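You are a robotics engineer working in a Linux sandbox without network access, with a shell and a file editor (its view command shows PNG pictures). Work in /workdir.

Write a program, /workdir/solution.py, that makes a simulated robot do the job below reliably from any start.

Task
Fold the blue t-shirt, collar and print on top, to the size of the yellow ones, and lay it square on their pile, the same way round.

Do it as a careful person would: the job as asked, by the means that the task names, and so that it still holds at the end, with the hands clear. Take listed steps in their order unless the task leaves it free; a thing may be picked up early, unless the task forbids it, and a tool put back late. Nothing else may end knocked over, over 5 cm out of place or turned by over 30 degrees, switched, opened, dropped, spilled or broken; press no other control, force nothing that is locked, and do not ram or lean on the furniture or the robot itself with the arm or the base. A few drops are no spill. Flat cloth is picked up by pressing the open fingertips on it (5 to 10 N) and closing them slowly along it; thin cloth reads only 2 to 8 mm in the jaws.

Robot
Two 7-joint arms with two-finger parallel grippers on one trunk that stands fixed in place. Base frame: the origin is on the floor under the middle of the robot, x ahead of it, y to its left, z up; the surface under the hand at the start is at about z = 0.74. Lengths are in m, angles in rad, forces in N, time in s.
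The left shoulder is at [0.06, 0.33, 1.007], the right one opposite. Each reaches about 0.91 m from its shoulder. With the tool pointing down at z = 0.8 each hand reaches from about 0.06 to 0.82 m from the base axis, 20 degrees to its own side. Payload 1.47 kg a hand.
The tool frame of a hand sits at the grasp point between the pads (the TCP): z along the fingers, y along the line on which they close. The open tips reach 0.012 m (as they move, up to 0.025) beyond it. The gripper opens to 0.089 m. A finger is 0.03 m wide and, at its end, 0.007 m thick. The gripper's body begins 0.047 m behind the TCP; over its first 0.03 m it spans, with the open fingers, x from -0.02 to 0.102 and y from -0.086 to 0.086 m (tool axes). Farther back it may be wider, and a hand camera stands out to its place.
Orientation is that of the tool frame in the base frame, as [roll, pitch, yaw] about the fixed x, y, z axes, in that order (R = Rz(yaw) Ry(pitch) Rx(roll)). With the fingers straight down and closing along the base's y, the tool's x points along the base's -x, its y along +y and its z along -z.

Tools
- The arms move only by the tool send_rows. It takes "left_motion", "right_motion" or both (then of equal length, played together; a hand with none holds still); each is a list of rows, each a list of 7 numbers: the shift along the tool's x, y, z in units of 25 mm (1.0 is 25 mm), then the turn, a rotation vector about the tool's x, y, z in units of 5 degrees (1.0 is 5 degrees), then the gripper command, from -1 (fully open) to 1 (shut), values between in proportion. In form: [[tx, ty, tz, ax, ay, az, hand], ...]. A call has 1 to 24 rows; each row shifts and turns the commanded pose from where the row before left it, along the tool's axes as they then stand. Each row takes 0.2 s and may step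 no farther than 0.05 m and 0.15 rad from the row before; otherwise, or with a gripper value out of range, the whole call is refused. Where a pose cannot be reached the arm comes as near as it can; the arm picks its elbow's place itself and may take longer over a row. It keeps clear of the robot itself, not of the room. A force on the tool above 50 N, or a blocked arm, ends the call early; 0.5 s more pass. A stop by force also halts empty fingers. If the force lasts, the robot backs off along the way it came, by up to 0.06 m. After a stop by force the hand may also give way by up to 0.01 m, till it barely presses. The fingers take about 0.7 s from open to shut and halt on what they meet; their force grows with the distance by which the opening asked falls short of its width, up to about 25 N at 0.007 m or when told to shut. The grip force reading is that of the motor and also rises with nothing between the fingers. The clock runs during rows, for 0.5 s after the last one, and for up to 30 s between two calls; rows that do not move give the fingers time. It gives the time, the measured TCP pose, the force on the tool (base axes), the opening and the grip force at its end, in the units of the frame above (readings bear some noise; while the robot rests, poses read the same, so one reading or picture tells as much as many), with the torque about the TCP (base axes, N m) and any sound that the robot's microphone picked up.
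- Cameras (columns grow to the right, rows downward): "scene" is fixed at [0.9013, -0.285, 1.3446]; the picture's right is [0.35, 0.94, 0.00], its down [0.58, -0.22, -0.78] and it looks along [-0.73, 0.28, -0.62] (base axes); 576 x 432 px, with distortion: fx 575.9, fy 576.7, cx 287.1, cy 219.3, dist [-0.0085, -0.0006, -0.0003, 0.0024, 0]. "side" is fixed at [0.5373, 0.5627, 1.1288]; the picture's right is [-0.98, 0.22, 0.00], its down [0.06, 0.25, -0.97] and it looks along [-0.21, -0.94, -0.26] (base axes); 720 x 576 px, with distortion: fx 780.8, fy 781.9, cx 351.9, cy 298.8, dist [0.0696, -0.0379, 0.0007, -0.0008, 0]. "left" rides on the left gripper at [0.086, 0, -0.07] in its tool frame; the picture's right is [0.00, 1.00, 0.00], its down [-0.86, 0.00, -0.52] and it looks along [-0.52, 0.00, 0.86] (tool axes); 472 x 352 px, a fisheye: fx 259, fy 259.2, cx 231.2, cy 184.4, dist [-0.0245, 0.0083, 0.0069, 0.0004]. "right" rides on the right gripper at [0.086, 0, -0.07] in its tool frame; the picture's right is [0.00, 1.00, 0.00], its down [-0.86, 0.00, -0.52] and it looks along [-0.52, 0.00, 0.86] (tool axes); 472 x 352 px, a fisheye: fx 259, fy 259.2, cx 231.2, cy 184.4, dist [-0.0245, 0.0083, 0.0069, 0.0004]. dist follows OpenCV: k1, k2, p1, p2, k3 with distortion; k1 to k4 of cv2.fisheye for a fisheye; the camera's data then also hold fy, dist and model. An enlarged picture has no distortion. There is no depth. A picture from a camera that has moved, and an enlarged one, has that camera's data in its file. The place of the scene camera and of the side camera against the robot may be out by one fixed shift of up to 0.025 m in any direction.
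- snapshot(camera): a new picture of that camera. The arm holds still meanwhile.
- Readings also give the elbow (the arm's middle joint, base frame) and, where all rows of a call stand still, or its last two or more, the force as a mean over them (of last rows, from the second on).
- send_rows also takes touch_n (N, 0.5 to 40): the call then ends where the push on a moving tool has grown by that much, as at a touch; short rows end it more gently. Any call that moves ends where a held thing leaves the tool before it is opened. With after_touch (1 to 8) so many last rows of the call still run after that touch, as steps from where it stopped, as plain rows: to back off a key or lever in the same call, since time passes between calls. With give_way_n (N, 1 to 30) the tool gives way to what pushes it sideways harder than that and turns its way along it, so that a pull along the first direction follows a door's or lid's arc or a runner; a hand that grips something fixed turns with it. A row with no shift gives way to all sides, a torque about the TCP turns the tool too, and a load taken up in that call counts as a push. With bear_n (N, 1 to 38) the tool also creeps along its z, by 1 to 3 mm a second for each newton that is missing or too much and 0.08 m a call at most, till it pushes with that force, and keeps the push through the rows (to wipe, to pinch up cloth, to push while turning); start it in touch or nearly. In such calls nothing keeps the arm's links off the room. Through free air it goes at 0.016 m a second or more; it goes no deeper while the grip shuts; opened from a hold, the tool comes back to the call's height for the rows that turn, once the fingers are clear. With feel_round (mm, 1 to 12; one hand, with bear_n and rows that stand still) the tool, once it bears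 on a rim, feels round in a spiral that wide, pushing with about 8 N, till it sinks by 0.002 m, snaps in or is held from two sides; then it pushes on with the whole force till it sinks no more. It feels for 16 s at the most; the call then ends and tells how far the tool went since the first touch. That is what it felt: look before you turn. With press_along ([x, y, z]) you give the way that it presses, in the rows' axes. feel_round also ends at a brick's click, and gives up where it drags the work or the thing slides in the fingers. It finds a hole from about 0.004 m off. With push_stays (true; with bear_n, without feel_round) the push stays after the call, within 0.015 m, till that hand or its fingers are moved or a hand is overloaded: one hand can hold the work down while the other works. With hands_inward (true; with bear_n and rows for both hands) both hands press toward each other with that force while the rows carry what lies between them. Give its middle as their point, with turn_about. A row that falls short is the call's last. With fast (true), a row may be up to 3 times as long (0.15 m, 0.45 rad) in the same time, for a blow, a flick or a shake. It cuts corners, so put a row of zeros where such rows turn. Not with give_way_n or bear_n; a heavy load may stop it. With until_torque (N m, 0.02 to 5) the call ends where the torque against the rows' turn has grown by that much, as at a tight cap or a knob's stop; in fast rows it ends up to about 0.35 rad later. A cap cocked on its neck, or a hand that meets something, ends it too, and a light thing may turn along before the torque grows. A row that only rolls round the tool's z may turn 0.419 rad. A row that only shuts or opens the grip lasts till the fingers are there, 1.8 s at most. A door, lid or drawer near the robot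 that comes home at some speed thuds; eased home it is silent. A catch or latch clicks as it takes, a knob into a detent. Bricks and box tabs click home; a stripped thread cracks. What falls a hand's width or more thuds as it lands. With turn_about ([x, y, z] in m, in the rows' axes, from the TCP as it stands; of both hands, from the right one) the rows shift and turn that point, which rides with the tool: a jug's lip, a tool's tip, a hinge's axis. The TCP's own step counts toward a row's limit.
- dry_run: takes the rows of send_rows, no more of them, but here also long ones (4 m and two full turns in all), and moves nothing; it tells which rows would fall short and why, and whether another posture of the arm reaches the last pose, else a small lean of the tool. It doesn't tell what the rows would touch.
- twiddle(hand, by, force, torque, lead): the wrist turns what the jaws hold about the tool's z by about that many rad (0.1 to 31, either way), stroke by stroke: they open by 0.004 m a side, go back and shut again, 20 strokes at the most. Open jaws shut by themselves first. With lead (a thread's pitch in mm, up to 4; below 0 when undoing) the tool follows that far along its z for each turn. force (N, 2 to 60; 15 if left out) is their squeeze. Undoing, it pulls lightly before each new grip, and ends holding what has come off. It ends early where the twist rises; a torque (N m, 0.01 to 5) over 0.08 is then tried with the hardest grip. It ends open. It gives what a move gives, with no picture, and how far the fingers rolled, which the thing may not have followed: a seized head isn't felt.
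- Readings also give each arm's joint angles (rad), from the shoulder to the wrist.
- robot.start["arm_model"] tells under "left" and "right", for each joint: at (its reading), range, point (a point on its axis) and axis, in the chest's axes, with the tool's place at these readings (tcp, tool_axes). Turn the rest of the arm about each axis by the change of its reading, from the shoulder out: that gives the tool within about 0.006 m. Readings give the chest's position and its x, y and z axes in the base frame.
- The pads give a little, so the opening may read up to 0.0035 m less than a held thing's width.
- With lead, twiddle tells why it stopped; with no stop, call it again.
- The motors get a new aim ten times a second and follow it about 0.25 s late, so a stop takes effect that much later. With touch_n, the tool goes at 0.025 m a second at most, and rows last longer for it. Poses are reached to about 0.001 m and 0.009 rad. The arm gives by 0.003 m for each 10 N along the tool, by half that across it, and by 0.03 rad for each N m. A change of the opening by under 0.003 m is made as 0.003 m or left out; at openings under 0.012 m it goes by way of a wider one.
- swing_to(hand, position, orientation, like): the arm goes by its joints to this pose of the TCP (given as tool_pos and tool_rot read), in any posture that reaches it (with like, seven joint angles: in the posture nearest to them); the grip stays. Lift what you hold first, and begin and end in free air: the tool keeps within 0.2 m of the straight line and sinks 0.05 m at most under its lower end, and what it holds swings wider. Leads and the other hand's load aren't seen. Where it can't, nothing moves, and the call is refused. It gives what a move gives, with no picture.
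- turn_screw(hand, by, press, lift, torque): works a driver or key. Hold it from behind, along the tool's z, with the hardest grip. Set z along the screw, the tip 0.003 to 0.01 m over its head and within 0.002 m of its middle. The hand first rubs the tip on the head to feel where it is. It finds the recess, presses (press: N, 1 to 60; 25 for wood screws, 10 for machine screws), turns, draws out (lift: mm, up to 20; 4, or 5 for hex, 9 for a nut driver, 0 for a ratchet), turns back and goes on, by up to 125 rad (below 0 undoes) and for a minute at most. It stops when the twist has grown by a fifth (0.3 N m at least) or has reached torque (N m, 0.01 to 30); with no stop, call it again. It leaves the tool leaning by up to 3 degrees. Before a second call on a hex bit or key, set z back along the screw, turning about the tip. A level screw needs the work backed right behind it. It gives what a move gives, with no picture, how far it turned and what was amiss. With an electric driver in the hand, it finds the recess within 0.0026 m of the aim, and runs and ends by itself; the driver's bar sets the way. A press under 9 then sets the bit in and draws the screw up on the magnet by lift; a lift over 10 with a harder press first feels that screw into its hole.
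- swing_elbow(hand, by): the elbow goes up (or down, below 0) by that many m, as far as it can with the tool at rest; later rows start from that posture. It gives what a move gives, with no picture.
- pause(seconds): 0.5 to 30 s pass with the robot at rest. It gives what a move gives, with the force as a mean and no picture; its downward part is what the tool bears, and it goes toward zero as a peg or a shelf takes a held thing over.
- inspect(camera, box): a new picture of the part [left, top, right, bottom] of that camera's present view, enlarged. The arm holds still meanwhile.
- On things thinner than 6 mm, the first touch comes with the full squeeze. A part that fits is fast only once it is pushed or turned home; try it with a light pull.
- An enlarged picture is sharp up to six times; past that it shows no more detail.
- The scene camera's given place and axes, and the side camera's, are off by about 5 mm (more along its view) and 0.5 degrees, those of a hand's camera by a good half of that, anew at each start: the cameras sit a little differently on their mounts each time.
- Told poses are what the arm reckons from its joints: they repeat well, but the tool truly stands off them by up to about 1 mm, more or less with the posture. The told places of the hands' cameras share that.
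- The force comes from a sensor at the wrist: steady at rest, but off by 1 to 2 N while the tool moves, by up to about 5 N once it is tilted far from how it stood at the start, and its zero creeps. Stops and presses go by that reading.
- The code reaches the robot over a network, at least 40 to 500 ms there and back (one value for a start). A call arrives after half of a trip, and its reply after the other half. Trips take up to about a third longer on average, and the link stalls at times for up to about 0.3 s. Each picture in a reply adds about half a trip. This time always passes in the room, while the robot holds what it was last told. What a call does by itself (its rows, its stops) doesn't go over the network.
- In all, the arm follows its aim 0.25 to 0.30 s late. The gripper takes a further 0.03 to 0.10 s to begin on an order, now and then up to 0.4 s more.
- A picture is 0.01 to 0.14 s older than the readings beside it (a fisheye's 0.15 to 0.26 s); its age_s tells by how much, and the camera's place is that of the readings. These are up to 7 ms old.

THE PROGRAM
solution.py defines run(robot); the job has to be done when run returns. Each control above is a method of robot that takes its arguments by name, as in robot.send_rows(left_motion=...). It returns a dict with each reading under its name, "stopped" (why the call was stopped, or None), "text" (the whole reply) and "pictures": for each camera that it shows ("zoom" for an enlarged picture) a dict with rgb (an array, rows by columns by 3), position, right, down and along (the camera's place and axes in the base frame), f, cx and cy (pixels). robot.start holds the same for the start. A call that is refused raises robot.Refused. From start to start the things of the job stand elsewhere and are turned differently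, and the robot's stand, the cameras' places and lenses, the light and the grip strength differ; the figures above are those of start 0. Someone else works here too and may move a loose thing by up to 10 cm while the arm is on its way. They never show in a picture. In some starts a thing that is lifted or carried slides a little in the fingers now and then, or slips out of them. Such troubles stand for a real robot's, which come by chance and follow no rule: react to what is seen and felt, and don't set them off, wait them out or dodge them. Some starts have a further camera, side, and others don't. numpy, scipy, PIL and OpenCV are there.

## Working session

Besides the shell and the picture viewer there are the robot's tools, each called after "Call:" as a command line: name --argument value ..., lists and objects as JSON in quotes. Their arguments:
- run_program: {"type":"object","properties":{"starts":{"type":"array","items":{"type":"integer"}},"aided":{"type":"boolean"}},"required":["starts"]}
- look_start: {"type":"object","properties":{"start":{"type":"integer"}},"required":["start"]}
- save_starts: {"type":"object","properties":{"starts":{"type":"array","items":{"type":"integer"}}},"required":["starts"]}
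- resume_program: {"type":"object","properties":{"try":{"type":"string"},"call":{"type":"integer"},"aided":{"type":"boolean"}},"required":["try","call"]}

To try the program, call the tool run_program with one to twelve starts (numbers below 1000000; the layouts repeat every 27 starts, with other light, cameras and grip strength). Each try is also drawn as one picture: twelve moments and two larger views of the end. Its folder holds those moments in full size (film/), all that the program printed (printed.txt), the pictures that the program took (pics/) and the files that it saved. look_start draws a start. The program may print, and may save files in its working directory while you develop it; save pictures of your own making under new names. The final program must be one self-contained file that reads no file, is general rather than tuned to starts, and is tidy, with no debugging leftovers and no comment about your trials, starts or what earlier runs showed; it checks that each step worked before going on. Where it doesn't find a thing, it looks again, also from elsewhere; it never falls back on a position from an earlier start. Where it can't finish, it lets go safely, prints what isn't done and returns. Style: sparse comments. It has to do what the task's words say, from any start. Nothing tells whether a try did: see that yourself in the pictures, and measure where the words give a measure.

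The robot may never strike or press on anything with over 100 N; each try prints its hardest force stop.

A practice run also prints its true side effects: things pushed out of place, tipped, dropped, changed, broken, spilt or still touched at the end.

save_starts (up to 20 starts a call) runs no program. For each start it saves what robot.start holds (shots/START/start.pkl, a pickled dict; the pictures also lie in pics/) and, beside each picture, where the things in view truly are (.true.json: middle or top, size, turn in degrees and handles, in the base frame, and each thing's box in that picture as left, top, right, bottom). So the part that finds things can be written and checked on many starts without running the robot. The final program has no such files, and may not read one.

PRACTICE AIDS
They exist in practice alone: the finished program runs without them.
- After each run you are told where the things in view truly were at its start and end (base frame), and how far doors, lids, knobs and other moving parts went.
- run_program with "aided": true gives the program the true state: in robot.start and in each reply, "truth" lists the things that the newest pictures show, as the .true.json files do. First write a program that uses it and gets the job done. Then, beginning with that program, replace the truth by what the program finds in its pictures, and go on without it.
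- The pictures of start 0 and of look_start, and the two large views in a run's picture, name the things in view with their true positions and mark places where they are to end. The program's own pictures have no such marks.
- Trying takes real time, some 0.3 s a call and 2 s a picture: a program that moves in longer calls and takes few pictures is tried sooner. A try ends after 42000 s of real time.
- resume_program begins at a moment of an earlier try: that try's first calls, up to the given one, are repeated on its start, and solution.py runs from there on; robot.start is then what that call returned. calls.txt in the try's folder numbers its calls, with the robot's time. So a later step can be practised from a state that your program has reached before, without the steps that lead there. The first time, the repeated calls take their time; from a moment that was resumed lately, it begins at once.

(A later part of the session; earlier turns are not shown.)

```bash
cd /workdir && cat src/act.py
```

```text
# ---------------------------------------------------------------- handling cloth

def yaw_for(hand, xy, closing, camera_side):
    """The yaw that closes the jaws along that direction, with the camera as near to that side as the wrist allows."""
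    low, high = yaw_range(hand, xy)
    yaws = [angle_of(closing) + (k + 0.5) * np.pi for k in range(-4, 4)]
    return max((y for y in yaws if low + 0.15 < y < high - 0.15), key=lambda y: -heading(y) @ camera_side)


def nearer_hand(*points):
    return min(HANDS, key=lambda h: arm_length(h, points).max())


def travel(arms, goals):
    """Brings the empty hands to poses in free air, and a hand without a goal out of the way."""
    now, ends = arms.poses(), {}
    for h in HANDS:
        aside = SIDE[h] * goals[OTHER[h]].tip[1] + 0.55 if OTHER[h] in goals else 0.0
        ends[h] = goals.get(h, Pose([HOME[h][0], SIDE[h] * np.clip(aside, 0.47, 0.72), HOME[h][2]]))
    close = dist(now['left'].tip, now['right'].tip) < 0.35
    up = {h: Pose([p.tip[0], p.tip[1] + 0.06 * SIDE[h] * close, max(p.tip[2], TABLE_Z + 0.16)]) for h, p in now.items()}
    ways = {h: [up[h], ends[h]] for h in HANDS}
    if not keeps_clear(plan(now, ways)[0], 0.03):
        ways = {h: [up[h], Pose(HOME[h] + [0, 0.15 * SIDE[h], 0]), Pose(None, ends[h].yaw), ends[h]] for h in HANDS}
    arms.move(ways)


def lowest(pose):
    """How far the lowest corner of the fingers lies under the point between their tips."""
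    axes = tool_axes(pose.yaw, pose.lean)
    return abs(axes[2, 0]) * 0.015 + abs(axes[2, 1]) * (pose.width / 2 + 0.006)


def level_grip(hand, grip):
    """The grip with the lean that it needs for reach, if possible such that both fingertips still touch."""
    sideways = heading(grip.yaw)
    way = sideways if abs(sideways @ heading(azimuth(hand, grip.tip))) > 0.8 else None
    lean = lean_to_reach(hand, at(grip.tip, 0.02), (0, 0) if grip.lean is None else grip.lean, way)
    return Pose(at(grip.tip, 0.02), grip.yaw, lean, grip.width)


def check_hold(arms, hands):
    if not all(map(arms.holds, hands)):
        raise Trouble('the shirt slipped out of the fingers')


def stretch(arms, widest, force):
    """Draws the hands apart until the cloth is taut; gives their distance with it just so."""
    tips = {h: arms.pose(h).tip for h in HANDS}
    middle, line = (tips['left'] + tips['right']) / 2, unit(tips['left'] - tips['right'])
    arms.move({h: [Pose(middle + SIDE[h] * line * widest / 2)] for h in HANDS}, step=0.008, touch_n=force)
    check_hold(arms, HANDS)
    return dist(arms.pose('left').tip, arms.pose('right').tip) - 0.006


def release(arms, hands, width=0.035, sweep=(0.0, 0.0)):
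    """Opens the jaws, brushes on along sweep so that the pinched end falls flat, and rises."""
    sweep, ways = np.array([*sweep, 0.0]), {}
    steps = ((0, 0.002, 0.6 * width), (0, 0.004, width), (0.5, 0.005, width), (1, 0.008, width), (1.5, 0.12, width))
    for h in hands:
        p = arms.pose(h)
        ways[h] = [Pose(p.tip + k * sweep + [0, 0, z], None, p.lean, w) for k, z, w in steps]
    arms.move(ways)


def shake(arms, hands, way):
    here = arms.poses()
    there = {h: Pose(p.tip + [*way, 0.0], p.yaw, p.lean, p.width) for h, p in here.items()}
    path = [here, there, there, here] * 4 + [here]
    arms.send({h: [row_between(a[h], b[h]) for a, b in zip(path, path[1:])] for h in hands}, fast=True)
    arms.call('pause', seconds=1.0)
    check_hold(arms, hands)


def arc(start, end, rise, last, count=6):
    """Points (level place, height) of a half ellipse that turns a flap over."""
    turns = np.arange(1, count + 1) / count * np.pi
    return [(start + (end - start) * (1 - np.cos(t)) / 2, 0.004 + rise * np.sin(t) + last * t / np.pi) for t in turns]


def level_pair(frame, stations, yaws=None):
    """Ways for both hands through stations (along the frame, height, distance between the hands)."""
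    return {h: [Pose(at(frame.place([u, SIDE[h] * span / 2]), z), yaws and yaws[h]) for u, z, span in stations] for h in HANDS}


def carried(grips, start, stations):
    """Ways that keep the grips fixed in a frame that goes from start through stations (place, height, angle)."""
    ways = {h: [] for h in grips}
    for xy, z, angle, toe in stations:
        frame, turn = Frame(xy, angle), Frame((0, 0), angle - start.angle)
        for h, g in grips.items():
            lean = turn.place(g.lean) - toe * SIDE[h] * frame.v * (len(grips) - 1)
            ways[h].append(Pose(at(frame.place(start.local(g.tip)), z), g.yaw + turn.angle, lean, 0.0))
    return ways


def drawn_in(ways, most):
    """The ways with the hands shifted alike, by no more than most, wherever one of them would be out of reach."""
    for poses in zip(*ways.values()):
        for h, p in zip(ways, poses):
            short = wrist_span(h, p.tip, lean_to_reach(h, p.tip, p.lean)) - WRIST_REACH
            shift = np.clip(short, 0, most) * np.array([*heading(azimuth(h, p.tip)), 0.0])
            for q in poses:
                q.tip = q.tip - shift
    return ways
```

```bash
cd /workdir && cat src/job.py
```

```text
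# ---------------------------------------------------------------- the job

class Job:
    def __init__(self, robot):
        self.arms = Arms(robot)
        self.table = np.zeros(MAP_SHAPE, bool)
        self.pile = self.pile_height = self.room = None
        self.where = {}

    # -- looking

    def picture(self, hand, height):
        cam = self.arms.call('snapshot', camera=hand)['pictures'][hand]
        return Sight(cam, self.arms.pose(hand), height)

    def look(self, xy, height=0.004, hand=None, lean=0.3):
        hand = hand or nearer_hand(xy)
        tip = [np.clip(xy[0], 0.35, 0.75) - 0.05, np.clip(xy[1], -0.65, 0.65), 1.16]
        travel(self.arms, {hand: Pose(tip, np.pi * SIDE[hand], (lean, 0), FULL)})
        for h in HANDS:
            self.arms.straighten(h)
        self.arms.call('pause', seconds=0.5)
        return self.picture(hand, height)

    def find(self, colour, height=0.004, hand=None):
        """A sight from right above the blue shirt or the yellow pile, and its mask."""
        spots = [self.where.get(colour), (0.55, 0.0), (0.55, -0.45), (0.55, 0.45), (0.35, 0.0), (0.75, 0.0)]
        for spot in spots:
            for _ in range(3 * (spot is not None)):
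                sight = self.look(spot, height, hand)
                mask = biggest(getattr(sight, colour)() & self.table)
                if area(mask) < 0.01:
                    break
                points = places(mask)
                self.where[colour] = middle = (points.min(0) + points.max(0)) / 2
                if sight.shows_whole(mask) and dist(middle, spot) < 0.06:
                    return sight, mask
                spot = middle
            hand = None
        raise Trouble(f'the {colour} cloth was not found')

    def survey(self):
        wood = np.zeros(MAP_SHAPE, bool)
        for y in (-0.3, 0.3):
            sight = self.look((0.5, y), 0.0, lean=0.42)
            wood |= sight.table()
            for colour in ('blue', 'yellow'):
                mask = biggest(getattr(sight, colour)() & hull_of(wood))
                if area(mask) > 0.01:
                    self.where[colour] = places(mask).mean(0)
        self.table = np.maximum.accumulate(hull_of(wood))
        self.measure_pile()

    def measure_pile(self, hand=None):
        sight, mask = self.find('yellow', self.pile_height or 0.03, hand)
        if self.pile_height is None:
            hand = nearer_hand(self.where['yellow'])
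            second = self.look(self.where['yellow'] - [0, 0.16 * SIDE[hand]], sight.height, hand)
            self.pile_height = height_of_print([(sight, mask), (second, biggest(second.yellow() & self.table))]) + 0.006
        sight = sight.on_level(self.pile_height - 0.014)
        pile = Parcel(sight, hull_of(biggest(sight.yellow() & self.table)))
        if not pile.face_up:
            raise Trouble('the print on the pile was not found')
        self.pile = pile

    def pile_moved(self, sight):
        sight = sight.on_level(self.pile_height - 0.006)
        return self.pile.follow(sight, biggest(sight.yellow() & self.table))

    def find_parcel(self, hand=None):
        sight, mask = self.find('blue', self.floor_at(self.where['blue'], 0.0) + 0.014, hand)
        return Parcel(sight, mask), sight, mask

    def floor_at(self, xy, margin=0.03):
        return self.pile_height if (np.abs(self.pile.local(xy)) < self.pile.size / 2 + margin).all() else 0.0

    def room_for(self, outline, holds, ways):
        """The frame in which that outline lies on the table and clear of the pile, with the holds in reach."""
        free = np.minimum(depth_in(self.table) - 0.025, -depth_in(polygon(self.pile.corners())))
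        outline = line_through(outline + outline[:1], 0.03)
        origins = np.stack(np.meshgrid(np.arange(0.55, 0.9, 0.01), np.arange(-0.5, 0.5, 0.01)), -1).reshape(-1, 2)
        angles, costs = np.radians(np.arange(-30, 31, 5)), []
        for angle in angles:
            turned = Frame((0, 0), angle)
            clear = sample(free, origins[:, None] + turned.place(outline)).min(1)
            cost = ((0.045 - clear).clip(0) / 0.012) ** 2 + (angle / 0.25) ** 2 + (origins[:, 1] / 0.5) ** 2
            for hand, point, slack in holds:
                reach = arm_length(hand, origins + turned.place(point))
                cost += ((reach - 0.76).clip(0) / slack) ** 2 + ((reach - 0.6).clip(0) / 0.25) ** 2
            costs.append(cost)
        for k in np.argsort(costs, axis=None)[:300]:
            room = Frame(origins[k % len(origins)], angles[k // len(origins)])
            if feasible(ways(room), 0.02):
                self.room = room
                return room
        raise Trouble('there is no room to lay the shirt out')

    # -- gripping

    def pinch(self, grips, sight, mask, least=0.0012):
        """Presses the open fingertips on the cloth and closes them; lets go again unless every hand has cloth."""
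        arms, poses = self.arms, {h: level_grip(h, g) for h, g in grips.items()}
        floor, low = (max(self.floor_at(g.tip, margin) for g in grips.values()) for margin in (0.03, -0.01))
        apart = 0.1 * (len(grips) - 1)

        def over(*heights):
            return {h: [Pose(at(p.tip, z + lowest(p)), None, p.lean) for z in heights] for h, p in poses.items()}

        travel(arms, {h: Pose(at(p.tip[:2] + [0, apart * SIDE[h]], floor + 0.18), p.yaw, p.lean, p.width) for h, p in poses.items()})
        arms.move(over(floor + 0.08, floor + 0.08))
        if any(has_moved(mask, self.picture(h, sight.height), p.tip[:2]) for h, p in poses.items()):
            return False
        arms.move(over(floor + 0.016, floor + 0.007))
        if low < floor:
            arms.move(over(low + 0.007), step=0.01, touch_n=6)
        width = max(p.width for p in poses.values())
        stopped = arms.jaws(grips, [width] * 4 + [width / 2, 0.0], bear_n=7)
        if not stopped and all(least < arms.opening(h) < 0.016 for h in grips):
            return True
        release(arms, grips, width)
        return False

    def put_down(self, held):
        room, arms = self.room, self.arms
        shift = room.place([-0.06, 0]) - np.mean([p.tip[:2] for p in held.values()], 0)
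        ways = {}
        for h, p in arms.poses().items():
            ways[h] = [Pose(at(p.tip, max(p.tip[2] - TABLE_Z, 0.3)), None, p.lean)]
            if h in held:
                ways[h] += [Pose(at(p.tip[:2] + shift - k * room.u, z), None, p.lean) for k, z in ((0.2, 0.3), (0, 0.04))]
            else:
                ways[h] += [Pose(HOME[h] + [0, 0.2 * SIDE[h], 0]), Pose()]
        arms.move(ways)
        self.where['blue'] = room.place([-0.15, 0])

    def let_go(self):
        """Lays whatever the hands hold on the free part of the table, opens them and takes them away."""
        held = {h: p for h, p in self.arms.poses().items() if self.arms.holds(h)}
        if held:
            with suppress(Trouble):
                self.put_down(held)
        with suppress(Trouble):
            self.arms.jaws(HANDS, [0.045] * 3)
            travel(self.arms, {})

    # -- the steps

    def lay_by_ends(self, sight, mask, turn, misses):
        """Takes two ends of the shirt, draws them taut and lays it out; tells whether it got hold of them."""
        arms, longer = self.arms, 0.11 * (turn > 0)

        def laying(room, span=0.42):
            return level_pair(room, [(-0.35 - longer, 0.34 + longer, span), (-0.05, 0.04, span), (0, 0.012, span)])

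        outline = both_sides([(0.03, 0.23), (-0.08, 0.22), (-0.27 - longer, 0.17)])
        room = self.room_for(outline, [(h, (0, 0.21 * SIDE[h]), 0.03) for h in HANDS], laying)
        ends = pick_ends(mask, turn)
        line, inset = unit(ends[0] - ends[1]), 0.026 + 0.004 * misses
        grips = {}
        for h, p in zip(HANDS, ends):
            points = places(mask)
            inward = unit(points[np.linalg.norm(points - p, axis=1) < 0.04].mean(0) - p) if turn else -SIDE[h] * line
            grips[h] = Pose(p + inset * inward, yaw_for(h, p, perp(line), SIDE[h] * line), np.zeros(2), 0.04)
        while gap_between({h: level_grip(h, g) for h, g in grips.items()}) < 0.012 and np.linalg.norm(grips['left'].lean) < 0.4:
            for h, g in grips.items():
                g.lean = g.lean - 0.05 * SIDE[h] * line
        if not self.pinch(grips, sight, mask):
            return False
        span = dist(grips['left'].tip, grips['right'].tip) + 0.05 * (turn == 0)
        yaws = {h: g.yaw + room.angle + np.pi / 2 - angle_of(line) for h, g in grips.items()}
        ways = level_pair(room, [(-0.15, 0.26, span), (-0.23, 0.38 + longer, span)], yaws)
        arms.move({h: [Pose(at(g.tip, 0.08), None, g.lean)] + ways[h] for h, g in grips.items()})
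        arms.move(laying(room, stretch(arms, 0.58, 3.5)), step=0.04)
        release(arms, HANDS, 0.04)
        self.where['blue'] = room.place([-0.12, 0])
        return True

    def lay_by_hem(self, sight, mask, hem, misses):
        """Hangs the shirt by its hem, lays it face down and turns the corners in; tells whether it got hold of them."""
        arms = self.arms

        def yaws(room, degrees):
            return {h: room.angle + SIDE[h] * np.radians(degrees) for h in HANDS}

        def laying(room, span=0.3):
            legs = [level_pair(room, [(u, z, span)], yaws(room, yaw)) for u, z, yaw in ((-0.445, 0.46, 90), (-0.05, 0.04, 120), (0, 0.015, 135))]
            return {h: [leg[h][0] for leg in legs] for h in HANDS}

        outline = [(u - 0.39, v - 0.015) for u, v in both_sides(COLLAR[2:3] + FLANK)]
        holds = [(h, (0, 0.16 * SIDE[h]), 0.03) for h in HANDS] + [(h, (0, 0.03 * SIDE[h]), 0.07) for h in HANDS]
        room = self.room_for(outline, holds, laying)
        points = places(mask)
        points = points[hem.local(points)[:, 0] < 0.1]
        grips = {}
        for h in HANDS:
            out = unit(SIDE[h] * np.sign(hem.v[1]) * hem.v - hem.u)
            tip = extreme(points, out) - (0.008 + 0.004 * misses) * out
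            grips[h] = Pose(tip, SIDE[h] * 1.3 + wrap(angle_of(perp(out)) - SIDE[h] * 1.3, np.pi), None, 0.034)
        if not self.pinch(grips, sight, mask):
            return False
        ways = level_pair(room, [(-0.22, 0.36, 0.28), (-0.22, 0.48, 0.28)], yaws(room, 90))
        arms.move({h: [Pose(at(g.tip + 0.04 * hem.u, 0.12))] + ways[h] for h, g in grips.items()})
        span = stretch(arms, HEM + 0.05, 2.5)
        ways = laying(room, span)
        arms.move({h: way[:1] for h, way in ways.items()}, step=0.025)
        arms.move({h: way[1:] for h, way in ways.items()}, step=0.04)
        self.where['blue'] = room.place([-0.18, 0])
        if abs(span - HEM) > 0.035:
            release(arms, HANDS)
            raise Trouble('the hem was not caught by its corners')
        for h in ('right', 'left'):
            s = SIDE[h]
            start, end = arms.pose(h).tip[:2], room.place([0, s * V['hem']])
            way = [Pose(at(xy, z + 0.006), yaws(room, 150 + 15 * k)[h]) for k, (xy, z) in enumerate(arc(start, end, 0.045, 0.008))]
            turned = feasible({h: way})
            if turned:
                arms.move({h: way}, step=0.03)
            release(arms, [h], 0.035, 0.012 * unit(room.u + (-s if turned else s) * room.v))
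            if h == 'right':
                arms.move({h: [Pose(at(room.place([-0.25, -0.45]), 0.35))]})
        return True

    def shake_out(self):
        """Hangs a folded or wrongly turned shirt by its neck and lays it out face up; gives its hem's frame or None."""
        arms, room = self.arms, self.room
        for misses in range(3):
            parcel, sight, mask = self.find_parcel()
            top, miss = find_collar(mask, room.angle)
            if parcel.is_like(self.pile.size, 0.07, 0.75):
                top = Frame(parcel.place([parcel.size[0] / 2, 0]), parcel.angle + np.pi)
            elif miss > 0.004 or parcel.size.max() < 0.38 or (parcel.size.min() > 0.26 and not parcel.face_up):
                return None
            floor, local = self.floor_at(parcel.origin, 0.0), top.local(parcel.points)
            inset = 0.015 + 0.005 * misses + 0.02 * (floor > 0)
            start = Frame(top.place([near_edge(local, 0.0) + inset, 0]), top.angle - np.pi * parcel.face_up)
            angle = start.angle + wrap(room.angle - start.angle)
            lift = [(top.place([k, 0]), z, start.angle, 0.0) for k, z in ((0.04, floor + 0.08), (0.16, 0.32), (0.18, 0.5))]
            grips = {h: Pose(start.place([0, 0.056 * SIDE[h]]), room.angle + wrap(start.angle - room.angle) + SIDE[h] * np.radians(255),
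                             -0.24 * SIDE[h] * start.v, 0.04) for h in HANDS}
            if abs(angle - start.angle) > 1 or not feasible(carried(grips, start, lift)):
                hand = nearer_hand(start.origin)
                angle += 2 * np.pi * SIDE[hand] * (SIDE[hand] * (angle - start.angle) < -1)
                grips = {hand: Pose(start.origin, yaw_for(hand, start.origin, start.u, -SIDE[hand] * room.v), (0, 0), 0.04)}
            if self.pinch(grips, sight, mask):
                break
        else:
            return None
        lay = [(room.place([u, 0]), z, angle, 0.0) for u, z in ((-0.3, 0.5), (-0.445, 0.46), (-0.05, 0.04), (0, 0.012))]
        arms.move(carried(grips, start, lift + lay[:1]))
        shake(arms, grips, 0.11 * room.u)
        arms.move(carried(grips, start, lay[1:]), step=0.04)
        release(arms, grips, 0.04)
        self.where['blue'] = room.place([-0.2, 0])
        return Frame(room.place([0.03 - LENGTH, 0]), room.angle)

    def spread(self, turn, likely_hem):
        """Lays the shirt out, as often as it takes, until it can be laid on its face by the hem."""
        misses = 0
        for _ in range(12):
            sight, mask = self.find('blue')
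            self.pile_moved(sight)
            hem = find_hem(mask) or likely_hem if misses < 4 else None
            if hem and self.lay_by_hem(sight, mask, hem, misses):
                return
            if (not hem and self.lay_by_ends(sight, mask, turn, misses % 4)) or misses == 7:
                turn, misses, likely_hem = turn + 1, 0, None
            else:
                misses += 1
        raise Trouble('the shirt could not be spread')

    def fold_sides(self):
        """Turns over whatever lies beyond the two fold lines, until a strip is left."""
        line, misses = self.pile.size[1] / 2 - V['line'], 0  # the folds ease outward afterwards
        for _ in range(10):
            sight, mask = self.find('blue')
            shirt, miss = find_collar(mask, self.room.angle)
            local = shirt.local(places(mask))
            if area(sight.print_on(mask)) > 0.0004 or miss > 0.004 or abs(local[:, 0].max() - LENGTH) > 0.035:
                raise Trouble('the shirt does not lie flat on its face')
            flap = next_flap(local, line)
            if flap is None:
                return shirt, sight, mask
            (u, v), s = flap, np.sign(flap[1])
            drawn_out = np.interp(abs(v), [0.16, 0.195], [0.15, 0.22])
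            start = shirt.place([u, v - s * (0.009 + 0.005 * misses)])
            end = shirt.place([np.clip(V['uend'] + s * V['uskew'], u - 0.05, u) if u < 0.25 else u, s * (2 * line - drawn_out)])
            hand = nearer_hand(start, end)
            if not self.pinch({hand: Pose(start, yaw_for(hand, start, shirt.v, shirt.u), None, 0.032)}, sight, mask):
                misses += 1
                continue
            misses = 0
            self.arms.move({hand: [Pose(at(xy, z)) for xy, z in arc(start, end, V['rise'] * dist(start, end), 0.014)]}, step=0.03)
            release(self.arms, [hand], 0.032, -s * shirt.v * 0.02)
        raise Trouble('the sides would not stay folded')

    def fold_in_half(self):
        """Carries the shoulders over to the hem, so that the chest comes on top."""
        for attempt in range(4):
            shirt, sight, mask = self.fold_sides()
            local = shirt.local(places(mask))
            low, high = np.percentile(local[local[:, 0] < 0.06, 1], [0.5, 99.5])
            grips = {}
            for h in HANDS:
                v = (low + high) / 2 + SIDE[h] * np.clip((high - low) / 2 - 0.018, 0.056, 0.066)
                tip = shirt.place([near_edge(local, v) + 0.015 + 0.005 * attempt, v])
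                grips[h] = Pose(tip, shirt.angle + SIDE[h] * np.radians(250), -0.24 * SIDE[h] * shirt.v, 0.045)
            if self.pinch(grips, sight, mask, 0.0012 + 0.001 * (attempt < 2)):
                break
        else:
            raise Trouble('the shoulders could not be pinched')
        start = Frame(np.mean([g.tip for g in grips.values()], 0), shirt.angle)
        run = 2 * (self.pile.size[0] - shirt.local(start.origin)[0]) - V['run']
        back = 0.0
        while back < 0.16 and max(arm_length(h, g.tip + (run - back) * shirt.u) for h, g in grips.items()) > 0.835:
            back += 0.01
        stations = [(start.place([-back, 0]), 0.03)] * (back > 0) + arc(start.place([-back, 0]), start.place([run - back, V['aim']]), 0.4 * run, 0.024, 8)
        self.arms.move(carried(grips, start, [(xy, z, shirt.angle, 0.0) for xy, z in stations]), step=0.035)
        release(self.arms, HANDS, 0.045, 0.02 * shirt.u)
        self.where['blue'] = shirt.place([0.33 - back, 0])

    def onto_pile(self, parcel, grips):
        """Ways that hang the parcel over the far edge of the pile and lay it down from there."""
        start = Frame(np.mean([g.tip for g in grips.values()], 0), parcel.angle)
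        u, v = parcel.local(start.origin)
        hang, angle = parcel.collar_end() - u, parcel.angle + wrap(self.pile.angle - parcel.angle)
        middle = (parcel.collar_end() - parcel.size[0] / 2) / 2 - V['bias']
        floor, top, toe = self.floor_at(parcel.origin, 0.0), self.pile_height, V['toe']
        lift = [(start.place([k, 0]), z, start.angle, toe * t) for k, z, t in
                ((0, floor + 0.04, 0), (0.05, floor + 0.15, 0.8), (0.12, top + hang + 0.04, 1))]
        lay = [(self.pile.place([u - middle + k, v + V['side']]), top + z, angle, toe * t) for k, z, t in
               ((hang + 0.015, hang + 0.035, 1), (hang + 0.012, hang, 1), (hang - 0.03, hang - 0.02, 1), (0.03, 0.04, 0.3), (0, 0.011, 0))]
        return drawn_in(carried(grips, start, lift + lay), 0.025)

    def carry_over(self, parcel, sight, mask, misses):
        """Hangs the folded shirt by its fold and lays it on the pile, collar first; tells whether it got hold of it."""
        arms, hand = self.arms, nearer_hand(self.pile.origin)
        local = parcel.local(parcel.points)
        low, high = np.percentile(local[local[:, 0] < -0.06, 1], [0.5, 99.5])

        def edge(side, inset):
            v = (low + high) / 2 + side * max((high - low) / 2 - V['corner'], 0.056)
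            return parcel.place([near_edge(local, v) + inset + 0.004 * misses, v])

        def follow_way(legs, step):
            arms.move({h: way[legs] for h, way in self.onto_pile(parcel, grips).items()}, step=step)

        grips = {h: Pose(edge(SIDE[h], 0.008), parcel.angle + SIDE[h] * np.radians(255), -0.24 * SIDE[h] * parcel.v, 0.05) for h in HANDS}
        if not feasible(self.onto_pile(parcel, grips)):
            grips = {hand: Pose(edge(0, 0.012), yaw_for(hand, parcel.origin, parcel.u, SIDE[hand] * parcel.v), (0, 0), 0.05)}
        if not self.pinch(grips, sight, mask, 0.0012 + 0.0033 * (misses < 2)):
            return False
        follow_way(slice(4), 0.03)
        for _ in range(3):
            check_hold(arms, grips)
            if not self.pile_moved(self.picture(hand, self.pile_height)):
                break
            follow_way(slice(3, 4), 0.03)
        follow_way(slice(4, None), 0.025)
        release(arms, grips, 0.05, -0.006 * self.pile.u)
        self.where['blue'] = self.where['yellow'] = self.pile.origin
        return True

    def stack(self, choosy):
        """Lays the folded shirt on the pile, and once more where it does not lie square."""
        eye = nearer_hand(self.pile.origin, self.where['blue'])
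        self.measure_pile(eye)
        misses = 0
        for _ in range(6):
            parcel, sight, mask = self.find_parcel(eye)
            laid = self.floor_at(parcel.origin, 0.0) > 0
            size = self.pile.size - (0 if laid else HANGING)
            if not parcel.is_like(size, *((0.026, 0.81) if laid or choosy else (0.05, 0.75))):
                raise Trouble('the shirt is not folded square to the size of the others')
            if parcel.lies_on(self.pile, 0.025):
                return
            misses = 0 if self.carry_over(parcel, sight, mask, misses) else misses + 1
        raise Trouble('the shirt does not lie square on the pile')

    def do(self, attempt):
        if self.pile is None:
            self.survey()
        again = self.room is not None
        self.spread(int(again), self.shake_out() if again else None)
        self.fold_in_half()
        self.stack(choosy=attempt < 2)


def run(robot):
    job = Job(robot)
    for attempt in range(5):
        try:
            job.do(attempt)
            print('The blue t-shirt lies folded on the pile.')
            return
        except Trouble as trouble:
            print(f'Attempt {attempt + 1} failed: {trouble}.')
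        finally:
            job.let_go()
    print('Not done: the blue t-shirt does not lie neatly folded on the pile.')
```

```bash
cd /workdir && cat src/dev.py src/var.py mkvar.py fake5.py
```

```text
import time, pickle, traceback, sys
_T = [time.time()]
_LOG = open('log.txt', 'w')
def say(*a):
    print(*a, file=_LOG, flush=True)
def shirt_of(r):
    t = [t for t in r.get('truth') or [] if 'blue' in t['name']]
    return t[0] if t else None
def step_name():
    f, names = sys._getframe(1), []
    while f:
        if f.f_code.co_name in STEPS: names.append(f.f_code.co_name)
        f = f.f_back
    return names[0] if names else '-'
STEPS = ('survey', 'measure_pile', 'lay_by_ends', 'lay_by_hem', 'fold_sides', 'fold_in_half', 'carry_over', 'stack', 'do', 'let_go', 'spread', 'settle', 'hang_out', 'undo', 'finish')
class Logged:
    def __init__(self, robot):
        self.r, self.start, self.n = robot, robot.start, 0
        self.Refused = robot.Refused
        self.reply = None
    def __getattr__(self, name):
        def f(**kw):
            r = self.reply = getattr(self.r, name)(**kw)
            self.n += 1
            _T.append(time.time())
            g = lambda k, p='%.3f': ' '.join(p % v for v in np.atleast_1d(r[k]))
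            if 'left_tool_pos' in r:
                extra = [l[:230] for l in r['text'].split('\n') if not l.startswith(('clock', 'left_', 'right_', 'chest', 'left joints', 'right joints'))]
                n = max([len(v) for k, v in kw.items() if k.endswith('_motion')] + [0])
                side = lambda h: '%s w%.4f F%.0f q%s' % (g(h + '_tool_pos'), r[h + '_width'], np.linalg.norm(r[h + '_contact_force']), ','.join('%.1f' % r[h + '_joint angles'][k] for k in (0, 1, 6)))
                say('%3d %s %s[%d] t=%.1f real=%.0f L %s | R %s %s' % (self.n, step_name(), name[:5], n, r['clock'], _T[-1] - _T[-2], side('left'), side('right'), extra or ''))
            return r
        return f
class DevJob(Job):
    count = 0
    def keep(self, kind, sight, **more):
        self.count += 1
        d = dict(cam=sight.cam, tool=sight.pose.frame(), width=sight.pose.width, height=sight.height, truth=self.arms.robot.reply.get('truth'), call=self.arms.robot.n, **more)
        pickle.dump(d, open('p%02d_%s_%s.pkl' % (self.count, step_name(), kind), 'wb'))
    def picture(self, hand, height):
        s = Job.picture(self, hand, height)
        if sys._getframe(1).f_code.co_name != 'look' or step_name() == 'survey':
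            self.keep(hand, s)
        return s
    def find(self, colour, *a, **k):
        sight, mask = Job.find(self, colour, *a, **k)
        hand = min(HANDS, key=lambda h: dist(self.arms.pose(h).tip, sight.pose.tip))
        uv = project(sight.cam, np.c_[places(mask), np.full(mask.sum(), TABLE_Z + sight.height)])[0]
        box = [*np.maximum(uv.min(0) - 14, 0), *np.minimum(uv.max(0) + 14, [471, 351])]
        zoom = self.arms.call('inspect', camera=hand, box=[int(k) for k in box])['pictures']['zoom'] if colour == 'blue' else None
        self.keep(colour, sight, zoom=zoom)
        say('FOUND', colour, self.count, self.where[colour].round(3), shirt_of(self.arms.robot.reply) if colour == 'blue' else '')
        return sight, mask
    def measure_pile(self, *a):
        Job.measure_pile(self, *a)
        say('PILE', self.pile.origin.round(3), '%.1f' % np.degrees(self.pile.angle), self.pile.size.round(3), 'height %.4f' % self.pile_height)
    def room_for(self, *a):
        r = Job.room_for(self, *a)
        say('ROOM', r.origin.round(3), '%.0f' % np.degrees(r.angle))
        return r
    def pinch(self, grips, *a, **k):
        ok = Job.pinch(self, grips, *a, **k)
        say('PINCH', step_name(), ok, {h[0]: (g.tip.round(3).tolist(), round(float(np.degrees(g.yaw))), level_grip(h, g).lean.round(2).tolist(), self.arms.opening(h)) for h, g in grips.items()}, 'gap %.3f' % gap_between(self.arms.poses()))
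        return ok
    def undo(self):
        arms = self.arms
        for misses in range(3):
            sight, mask = self.find('blue', self.floor_at(self.where['blue'], 0.0) + 0.014)
            parcel = Parcel(sight, mask)
            local = parcel.local(parcel.points) * [-1, 1]
            grips = {h: Pose(parcel.place([-near_edge(local, 0.056 * SIDE[h]) - 0.01 - 0.004 * misses, 0.056 * SIDE[h]]),
                             parcel.angle + SIDE[h] * np.radians(255), -0.24 * SIDE[h] * parcel.v, 0.04) for h in HANDS}
            if self.pinch(grips, sight, mask):
                break
        start = Frame(np.mean([g.tip for g in grips.values()], 0), parcel.angle)
        room = self.room
        way = lambda *st: carried(grips, start, [(room.place([u, 0]), z, room.angle, 0.0) for u, z in st])
        arms.move(carried(grips, start, [(start.place([-k, 0]), z, start.angle, 0.0) for k, z in ((0.02, 0.12), (0.15, 0.32), (0.17, 0.5))]))
        arms.move(way((-0.3, 0.5)))
        d = {'none': None, 'side': [0, 0.11, 0], 'fore': [0.11, 0, 0], 'up': [0, 0, 0.11]}[V['shake']]
        if d:
            a = arms.poses()
            b = {h: Pose(p.tip + d, p.yaw, p.lean, 0.0) for h, p in a.items()}
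            arms.send({h: [row_between(*x) for x in [(a[h], b[h]), (b[h], b[h]), (b[h], a[h]), (a[h], a[h])] * 4] for h in HANDS}, fast=True)
        arms.call('pause', seconds=1.0)
        for cam in ('scene', 'side'):
            if cam in arms.robot.start['pictures']:
                arms.call('snapshot', camera=cam)
        arms.move(way((-0.445, 0.46), (-0.05, 0.04), (0, 0.012)), step=0.04)
        release(arms, HANDS, 0.04)
        self.where['blue'] = room.place([-0.2, 0])
        for turn in (1, 1):
            sight, mask = self.find('blue')
            hem = find_hem(mask)
            say('UNDO', turn, hem is not None, area(mask))
            if hem:
                return
            self.lay_by_ends(sight, mask, turn, 0)
        say('UNDO', find_hem(self.find('blue')[1]) is not None)
PILES = [(.468,.174,-16),(.61,.265,10),(.508,.323,-14),(.552,.112,2),(.558,.152,2),(.476,.31,2),(.428,.229,-24),(.61,.046,-16),(.496,.293,18),(.639,.275,-17),(.558,.194,-19),(.371,.033,1),(.453,.194,-21),(.509,.165,2),(.494,.244,16),(.423,-.033,11),(.568,.178,10),(.518,.192,21),(.527,.181,-14),(.36,.548,9),(.632,.395,-10),(.56,.383,-11),(.548,.327,4),(.496,.275,26),(.467,.254,2),(.625,.233,-23),(.644,.185,-28)]
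def run(robot):
    V.update(VAR.get(tuple(round(float(x), 4) for x in robot.start['pictures']['scene']['position']), {}))
    say('VAR', V)
    job = DevJob(Logged(robot))
    try:
        job.do()
    except Exception:
        say(traceback.format_exc()); print(traceback.format_exc()[-150:])
    for cam in ('scene', 'side'):
        if cam in robot.start['pictures']:
            robot.snapshot(camera=cam)
    if V.get('shake'):
        try:
            job.undo()
        except Exception:
            say(traceback.format_exc()); print(traceback.format_exc()[-150:])


V = {'hem': 0.025, 'line': 0.015, 'uend': 0.122, 'rise': 0.39, 'corner': 0.06, 'bias': 0.011, 'toe': 0.28, 'aim': -0.006, 'run': 0.026, 'side': -0.005}
VAR = {(0.7371, -0.3717, 1.4099): {'shake': 'none'}, (0.7939, -0.3332, 1.3943): {'shake': 'side'}, (0.8066, 0.1322, 1.4336): {'shake': 'fore'}, (0.8142, 0.3177, 1.3141): {'shake': 'up'}, (0.9716, -0.2026, 1.485): {'shake': None}, (0.8407, 0.3496, 1.3097): {'shake': 'none'}, (0.8628, -0.1235, 1.4214): {'shake': 'side'}, (0.8845, 0.289, 1.2957): {'shake': 'fore'}, (0.902, -0.2832, 1.2864): {'shake': 'up'}, (0.7208, 0.7951, 1.3183): {'shake': None}, (0.7811, 0.7026, 1.7229): {'shake': None}, (0.9737, -0.1335, 1.4187): {'shake': 'side'}}
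# writes src/var.py from a dict start -> variant; starts are told apart by the scene camera's place
import pickle
def write(default,var):
    key=lambda s: tuple(round(float(x),4) for x in pickle.load(open(f'/workdir/shots/{s}/start.pkl','rb'))['pictures']['scene']['position'])
    open('/workdir/src/var.py','w').write('\n\nV = %r\nVAR = %r\n'%(default,{key(s):v for s,v in var.items()}))
# kinematic dry run of the whole plan on a layout, with canned cloth shapes
import os,sys,pickle,json,glob
os.makedirs('/tmp/f',exist_ok=True);os.chdir('/tmp/f')
exec(open('/workdir/solution.py').read())
class FP:
    def __init__(s,tool,w=FULL): s.t,s.width=tool,w
    def frame(s): return s.t
def canned(tag,h=0.004,s=1):
    d=pickle.load(open(f'/workdir/runs/008_start{s}/sv_{tag}.pkl','rb'));S=Sight(d['cams'][0],FP(d['tool']),h)
    return places(biggest(S.blue())),[t for t in d['truth'] if 'blue' in t['name']][0]
def raster(p):
    m=np.zeros(MAP_SHAPE,bool);i=np.round((p-MAP_LOW)/CELL).astype(int).clip(0,np.array(MAP_SHAPE)-1);m[i[:,0],i[:,1]]=1
    return ndimage.binary_closing(m,iterations=2)
def cuffs(t):
    oc=np.array(t['own_corners'])[2:,:2];return Frame(oc.mean(0),angle_of(oc[0]-oc[1]))
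C={}
p,t=canned('0heap');C['heap']=cuffs(t).local(p)
C['lay']=Frame((0.66,-0.105),0).local(canned('1lay')[0])
for k,tag in (('f0','3hemr'),('f1','3heml'),('f2','4sides')): C[k]=Frame((0.77,-0.105),0).local(canned(tag)[0])
C['flat']=places(polygon(np.array([(u+0.2,v) for u,v in both_sides(COLLAR+FLANK)])))-[0.59,0.01]
p=canned('5half',0.016)[0];C['half']=p-(p.min(0)+p.max(0))/2
class Robot:
    class Refused(Exception): pass
    def __init__(s,n):
        s.start=pickle.load(open(f'/workdir/shots/{n}/start.pkl','rb'));s.st=dict(s.start);s.notes=[]
        for h in HANDS:
            s.st[h+'_joint angles']=list(s.st[h+'_joint angles'])
        s.gap=1;s.rows=0
    def send_rows(s,**k):
        st=s.st=dict(s.st)
        for h in HANDS:
            rows=k.get(h+'_motion')
            if not rows: continue
            assert len(rows)<=24
            p=np.array(st[h+'_tool_pos']);R=Rotation.from_euler('xyz',st[h+'_tool_rot']).as_matrix();q=list(st[h+'_joint angles'])
            for r in rows[:(13 if len(rows)>10 else 2)] if 'touch_n' in k else rows:
                r=np.array(r);m=3 if k.get('fast') else 1
                assert np.linalg.norm(r[:3])*.025<=0.05*m and np.linalg.norm(r[3:6])*np.radians(5)<=0.15*m and abs(r[6])<=1,(r,)
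                a0=azimuth(h,p);p=p+R@r[:3]*.025;R=R@Rotation.from_rotvec(r[3:6]*np.radians(5)).as_matrix();q[6]+=SIDE[h]*(-r[5]*np.radians(5)-wrap(azimuth(h,p)-a0))
                z=R[:,2];lean=unit(z[:2])*np.arccos(np.clip(-z[2],-1,1));sp=wrist_span(h,p+TIP*z,lean)
                if sp>0.644: s.notes.append((step_name(),h[0],'span',round(sp,2)))
                if np.linalg.norm(lean)>0.75: s.notes.append((step_name(),h[0],'lean',round(np.linalg.norm(lean),1)))
            q[0]=-SIDE[h]*azimuth(h,p)
            st[h+'_tool_pos']=list(p);st[h+'_tool_rot']=list(Rotation.from_matrix(R).as_euler('xyz'));st[h+'_joint angles']=q
            st[h+'_width']=max(0.006,(1-r[6])*0.089/2)
        st['stopped']='touch' if 'touch_n' in k else None
        st['clock']+=0.5+0.2*len(k.get('left_motion') or k.get('right_motion'))
        return st
    def pause(s,**k): return s.st
    def snapshot(s,**k): return s.st
    def swing_to(s,**k): return s.st
class FS:
    height=0.004
    def __init__(s,pr): s.pr=pr
    def print_on(s,m): return s.pr
    def yellow(s): return np.zeros(MAP_SHAPE,bool)
has_moved=lambda *a:False
Parcel.follow=lambda *a:False
if len(sys.argv)>1 and '=' in sys.argv[1]: V.update(eval('dict(%s)'%sys.argv.pop(1)))
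class FJ(Job):
    def __init__(s,n):
        Job.__init__(s,Robot(n));s.n=n;s.out=[];s.rooms=[]
        tr=json.load(open(f'/workdir/shots/{n}/pics/000_left.true.json'))['things']
        s.t=[t for t in tr if 'blue' in t['name']][0];s.folds=0
    def picture(s,h,z): return FS(None)
    def survey(s):
        st=s.arms.robot.start
        w=[Sight(st['pictures'][h],s.arms.pose(h),0.0).table() for h in HANDS]
        s.table=np.maximum.accumulate(hull_of(w[0]|w[1]))
        e=np.median([s.table[:,j].argmax() for j in range(350,450)]);s.table[int(e):,:450]=True;s.edge=0.1+e*CELL
        s.measure_pile();s.where['blue']=np.array(s.t['centre'][:2])
    def measure_pile(s,h=None):
        x,y,a=PILES[s.n];s.pile=Parcel.__new__(Parcel);Frame.__init__(s.pile,(x,y),np.radians(a));s.pile.size=np.array([.223,.185]);s.pile_height=0.042
        s.look(s.pile.origin)
    def room_for(s,o,h,w):
        s.room=Job.room_for(s,o,h,w);s.rooms.append(s.room)
        P=s.room.place(line_through(o+o[:1]))
        s.out.append('room %.2f %.2f %3.0f e%.3f p%.3f'%(*s.room.origin,np.degrees(s.room.angle),P[:,0].min()-s.edge,-sample(depth_in(polygon(s.pile.corners())),P).max()));return s.room
    def find(s,colour,height=0,hand=None):
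        s.look(s.where['blue'],0,hand);st=step_name();pr=np.zeros(MAP_SHAPE,bool)
        if st=='spread': p=s.rooms[0].place(C['lay']) if s.rooms else cuffs(s.t).place(C['heap'])
        elif st=='undo' and dist(s.where['blue'],s.pile.origin)>0.01: p=s.rooms[0].place(C['lay'])
        elif st=='fold_sides':
            p=s.room.place(C['f%d'%min(s.folds,2)]);s.folds+=1
        else:
            F=Frame(s.where['blue'],s.room.angle if dist(s.where['blue'],s.pile.origin)>0.01 else s.pile.angle);p=F.place(C['half']);pr=polygon(F.place([[-.07,.03],[-.07,-.03],[-.02,-.03],[-.02,.03]]))
        return FS(pr),raster(p)
    def pinch(s,g,*a):
        r=Job.pinch(s,g,*a)
        s.out.append('%s%s'%(''.join('%s%.1f'%(h[0],np.linalg.norm(s.arms.pose(h).lean)) for h in g),'/%d'%(1000*gap_between(s.arms.poses())) if len(g)>1 else ''));return r
FJ.undo=DevJob.undo
for n in map(int,sys.argv[1:]) if len(sys.argv)>1 else range(27):
    j=FJ(n)
    try:
        j.do()
        if V.get('shake'): j.undo()
    except Trouble as e: j.out.append('TROUBLE %s %s'%(e,[f.name for f in traceback.extract_tb(e.__traceback__)][1:]))
    N={}
    for a,b,c,v in j.arms.robot.notes: N[a[-4:]+' '+b+' '+c]=max(N.get(a[-4:]+' '+b+' '+c,0),float(v))
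    print(n,' '.join(j.out),N or '',flush=True)
```

```bash
cd /workdir && ls runs | tail -30
```

```text
015_start87
015_start89
015_start91
015_start94
015_start97
015_start99
017_start108
017_start110
017_start112
017_start115
017_start117
017_start119
017_start120
017_start123
017_start125
017_start128
017_start129
017_start134
019_start136
019_start138
019_start140
019_start141
019_start142
019_start143
019_start145
019_start148
019_start151
019_start154
019_start160
019_start161
```

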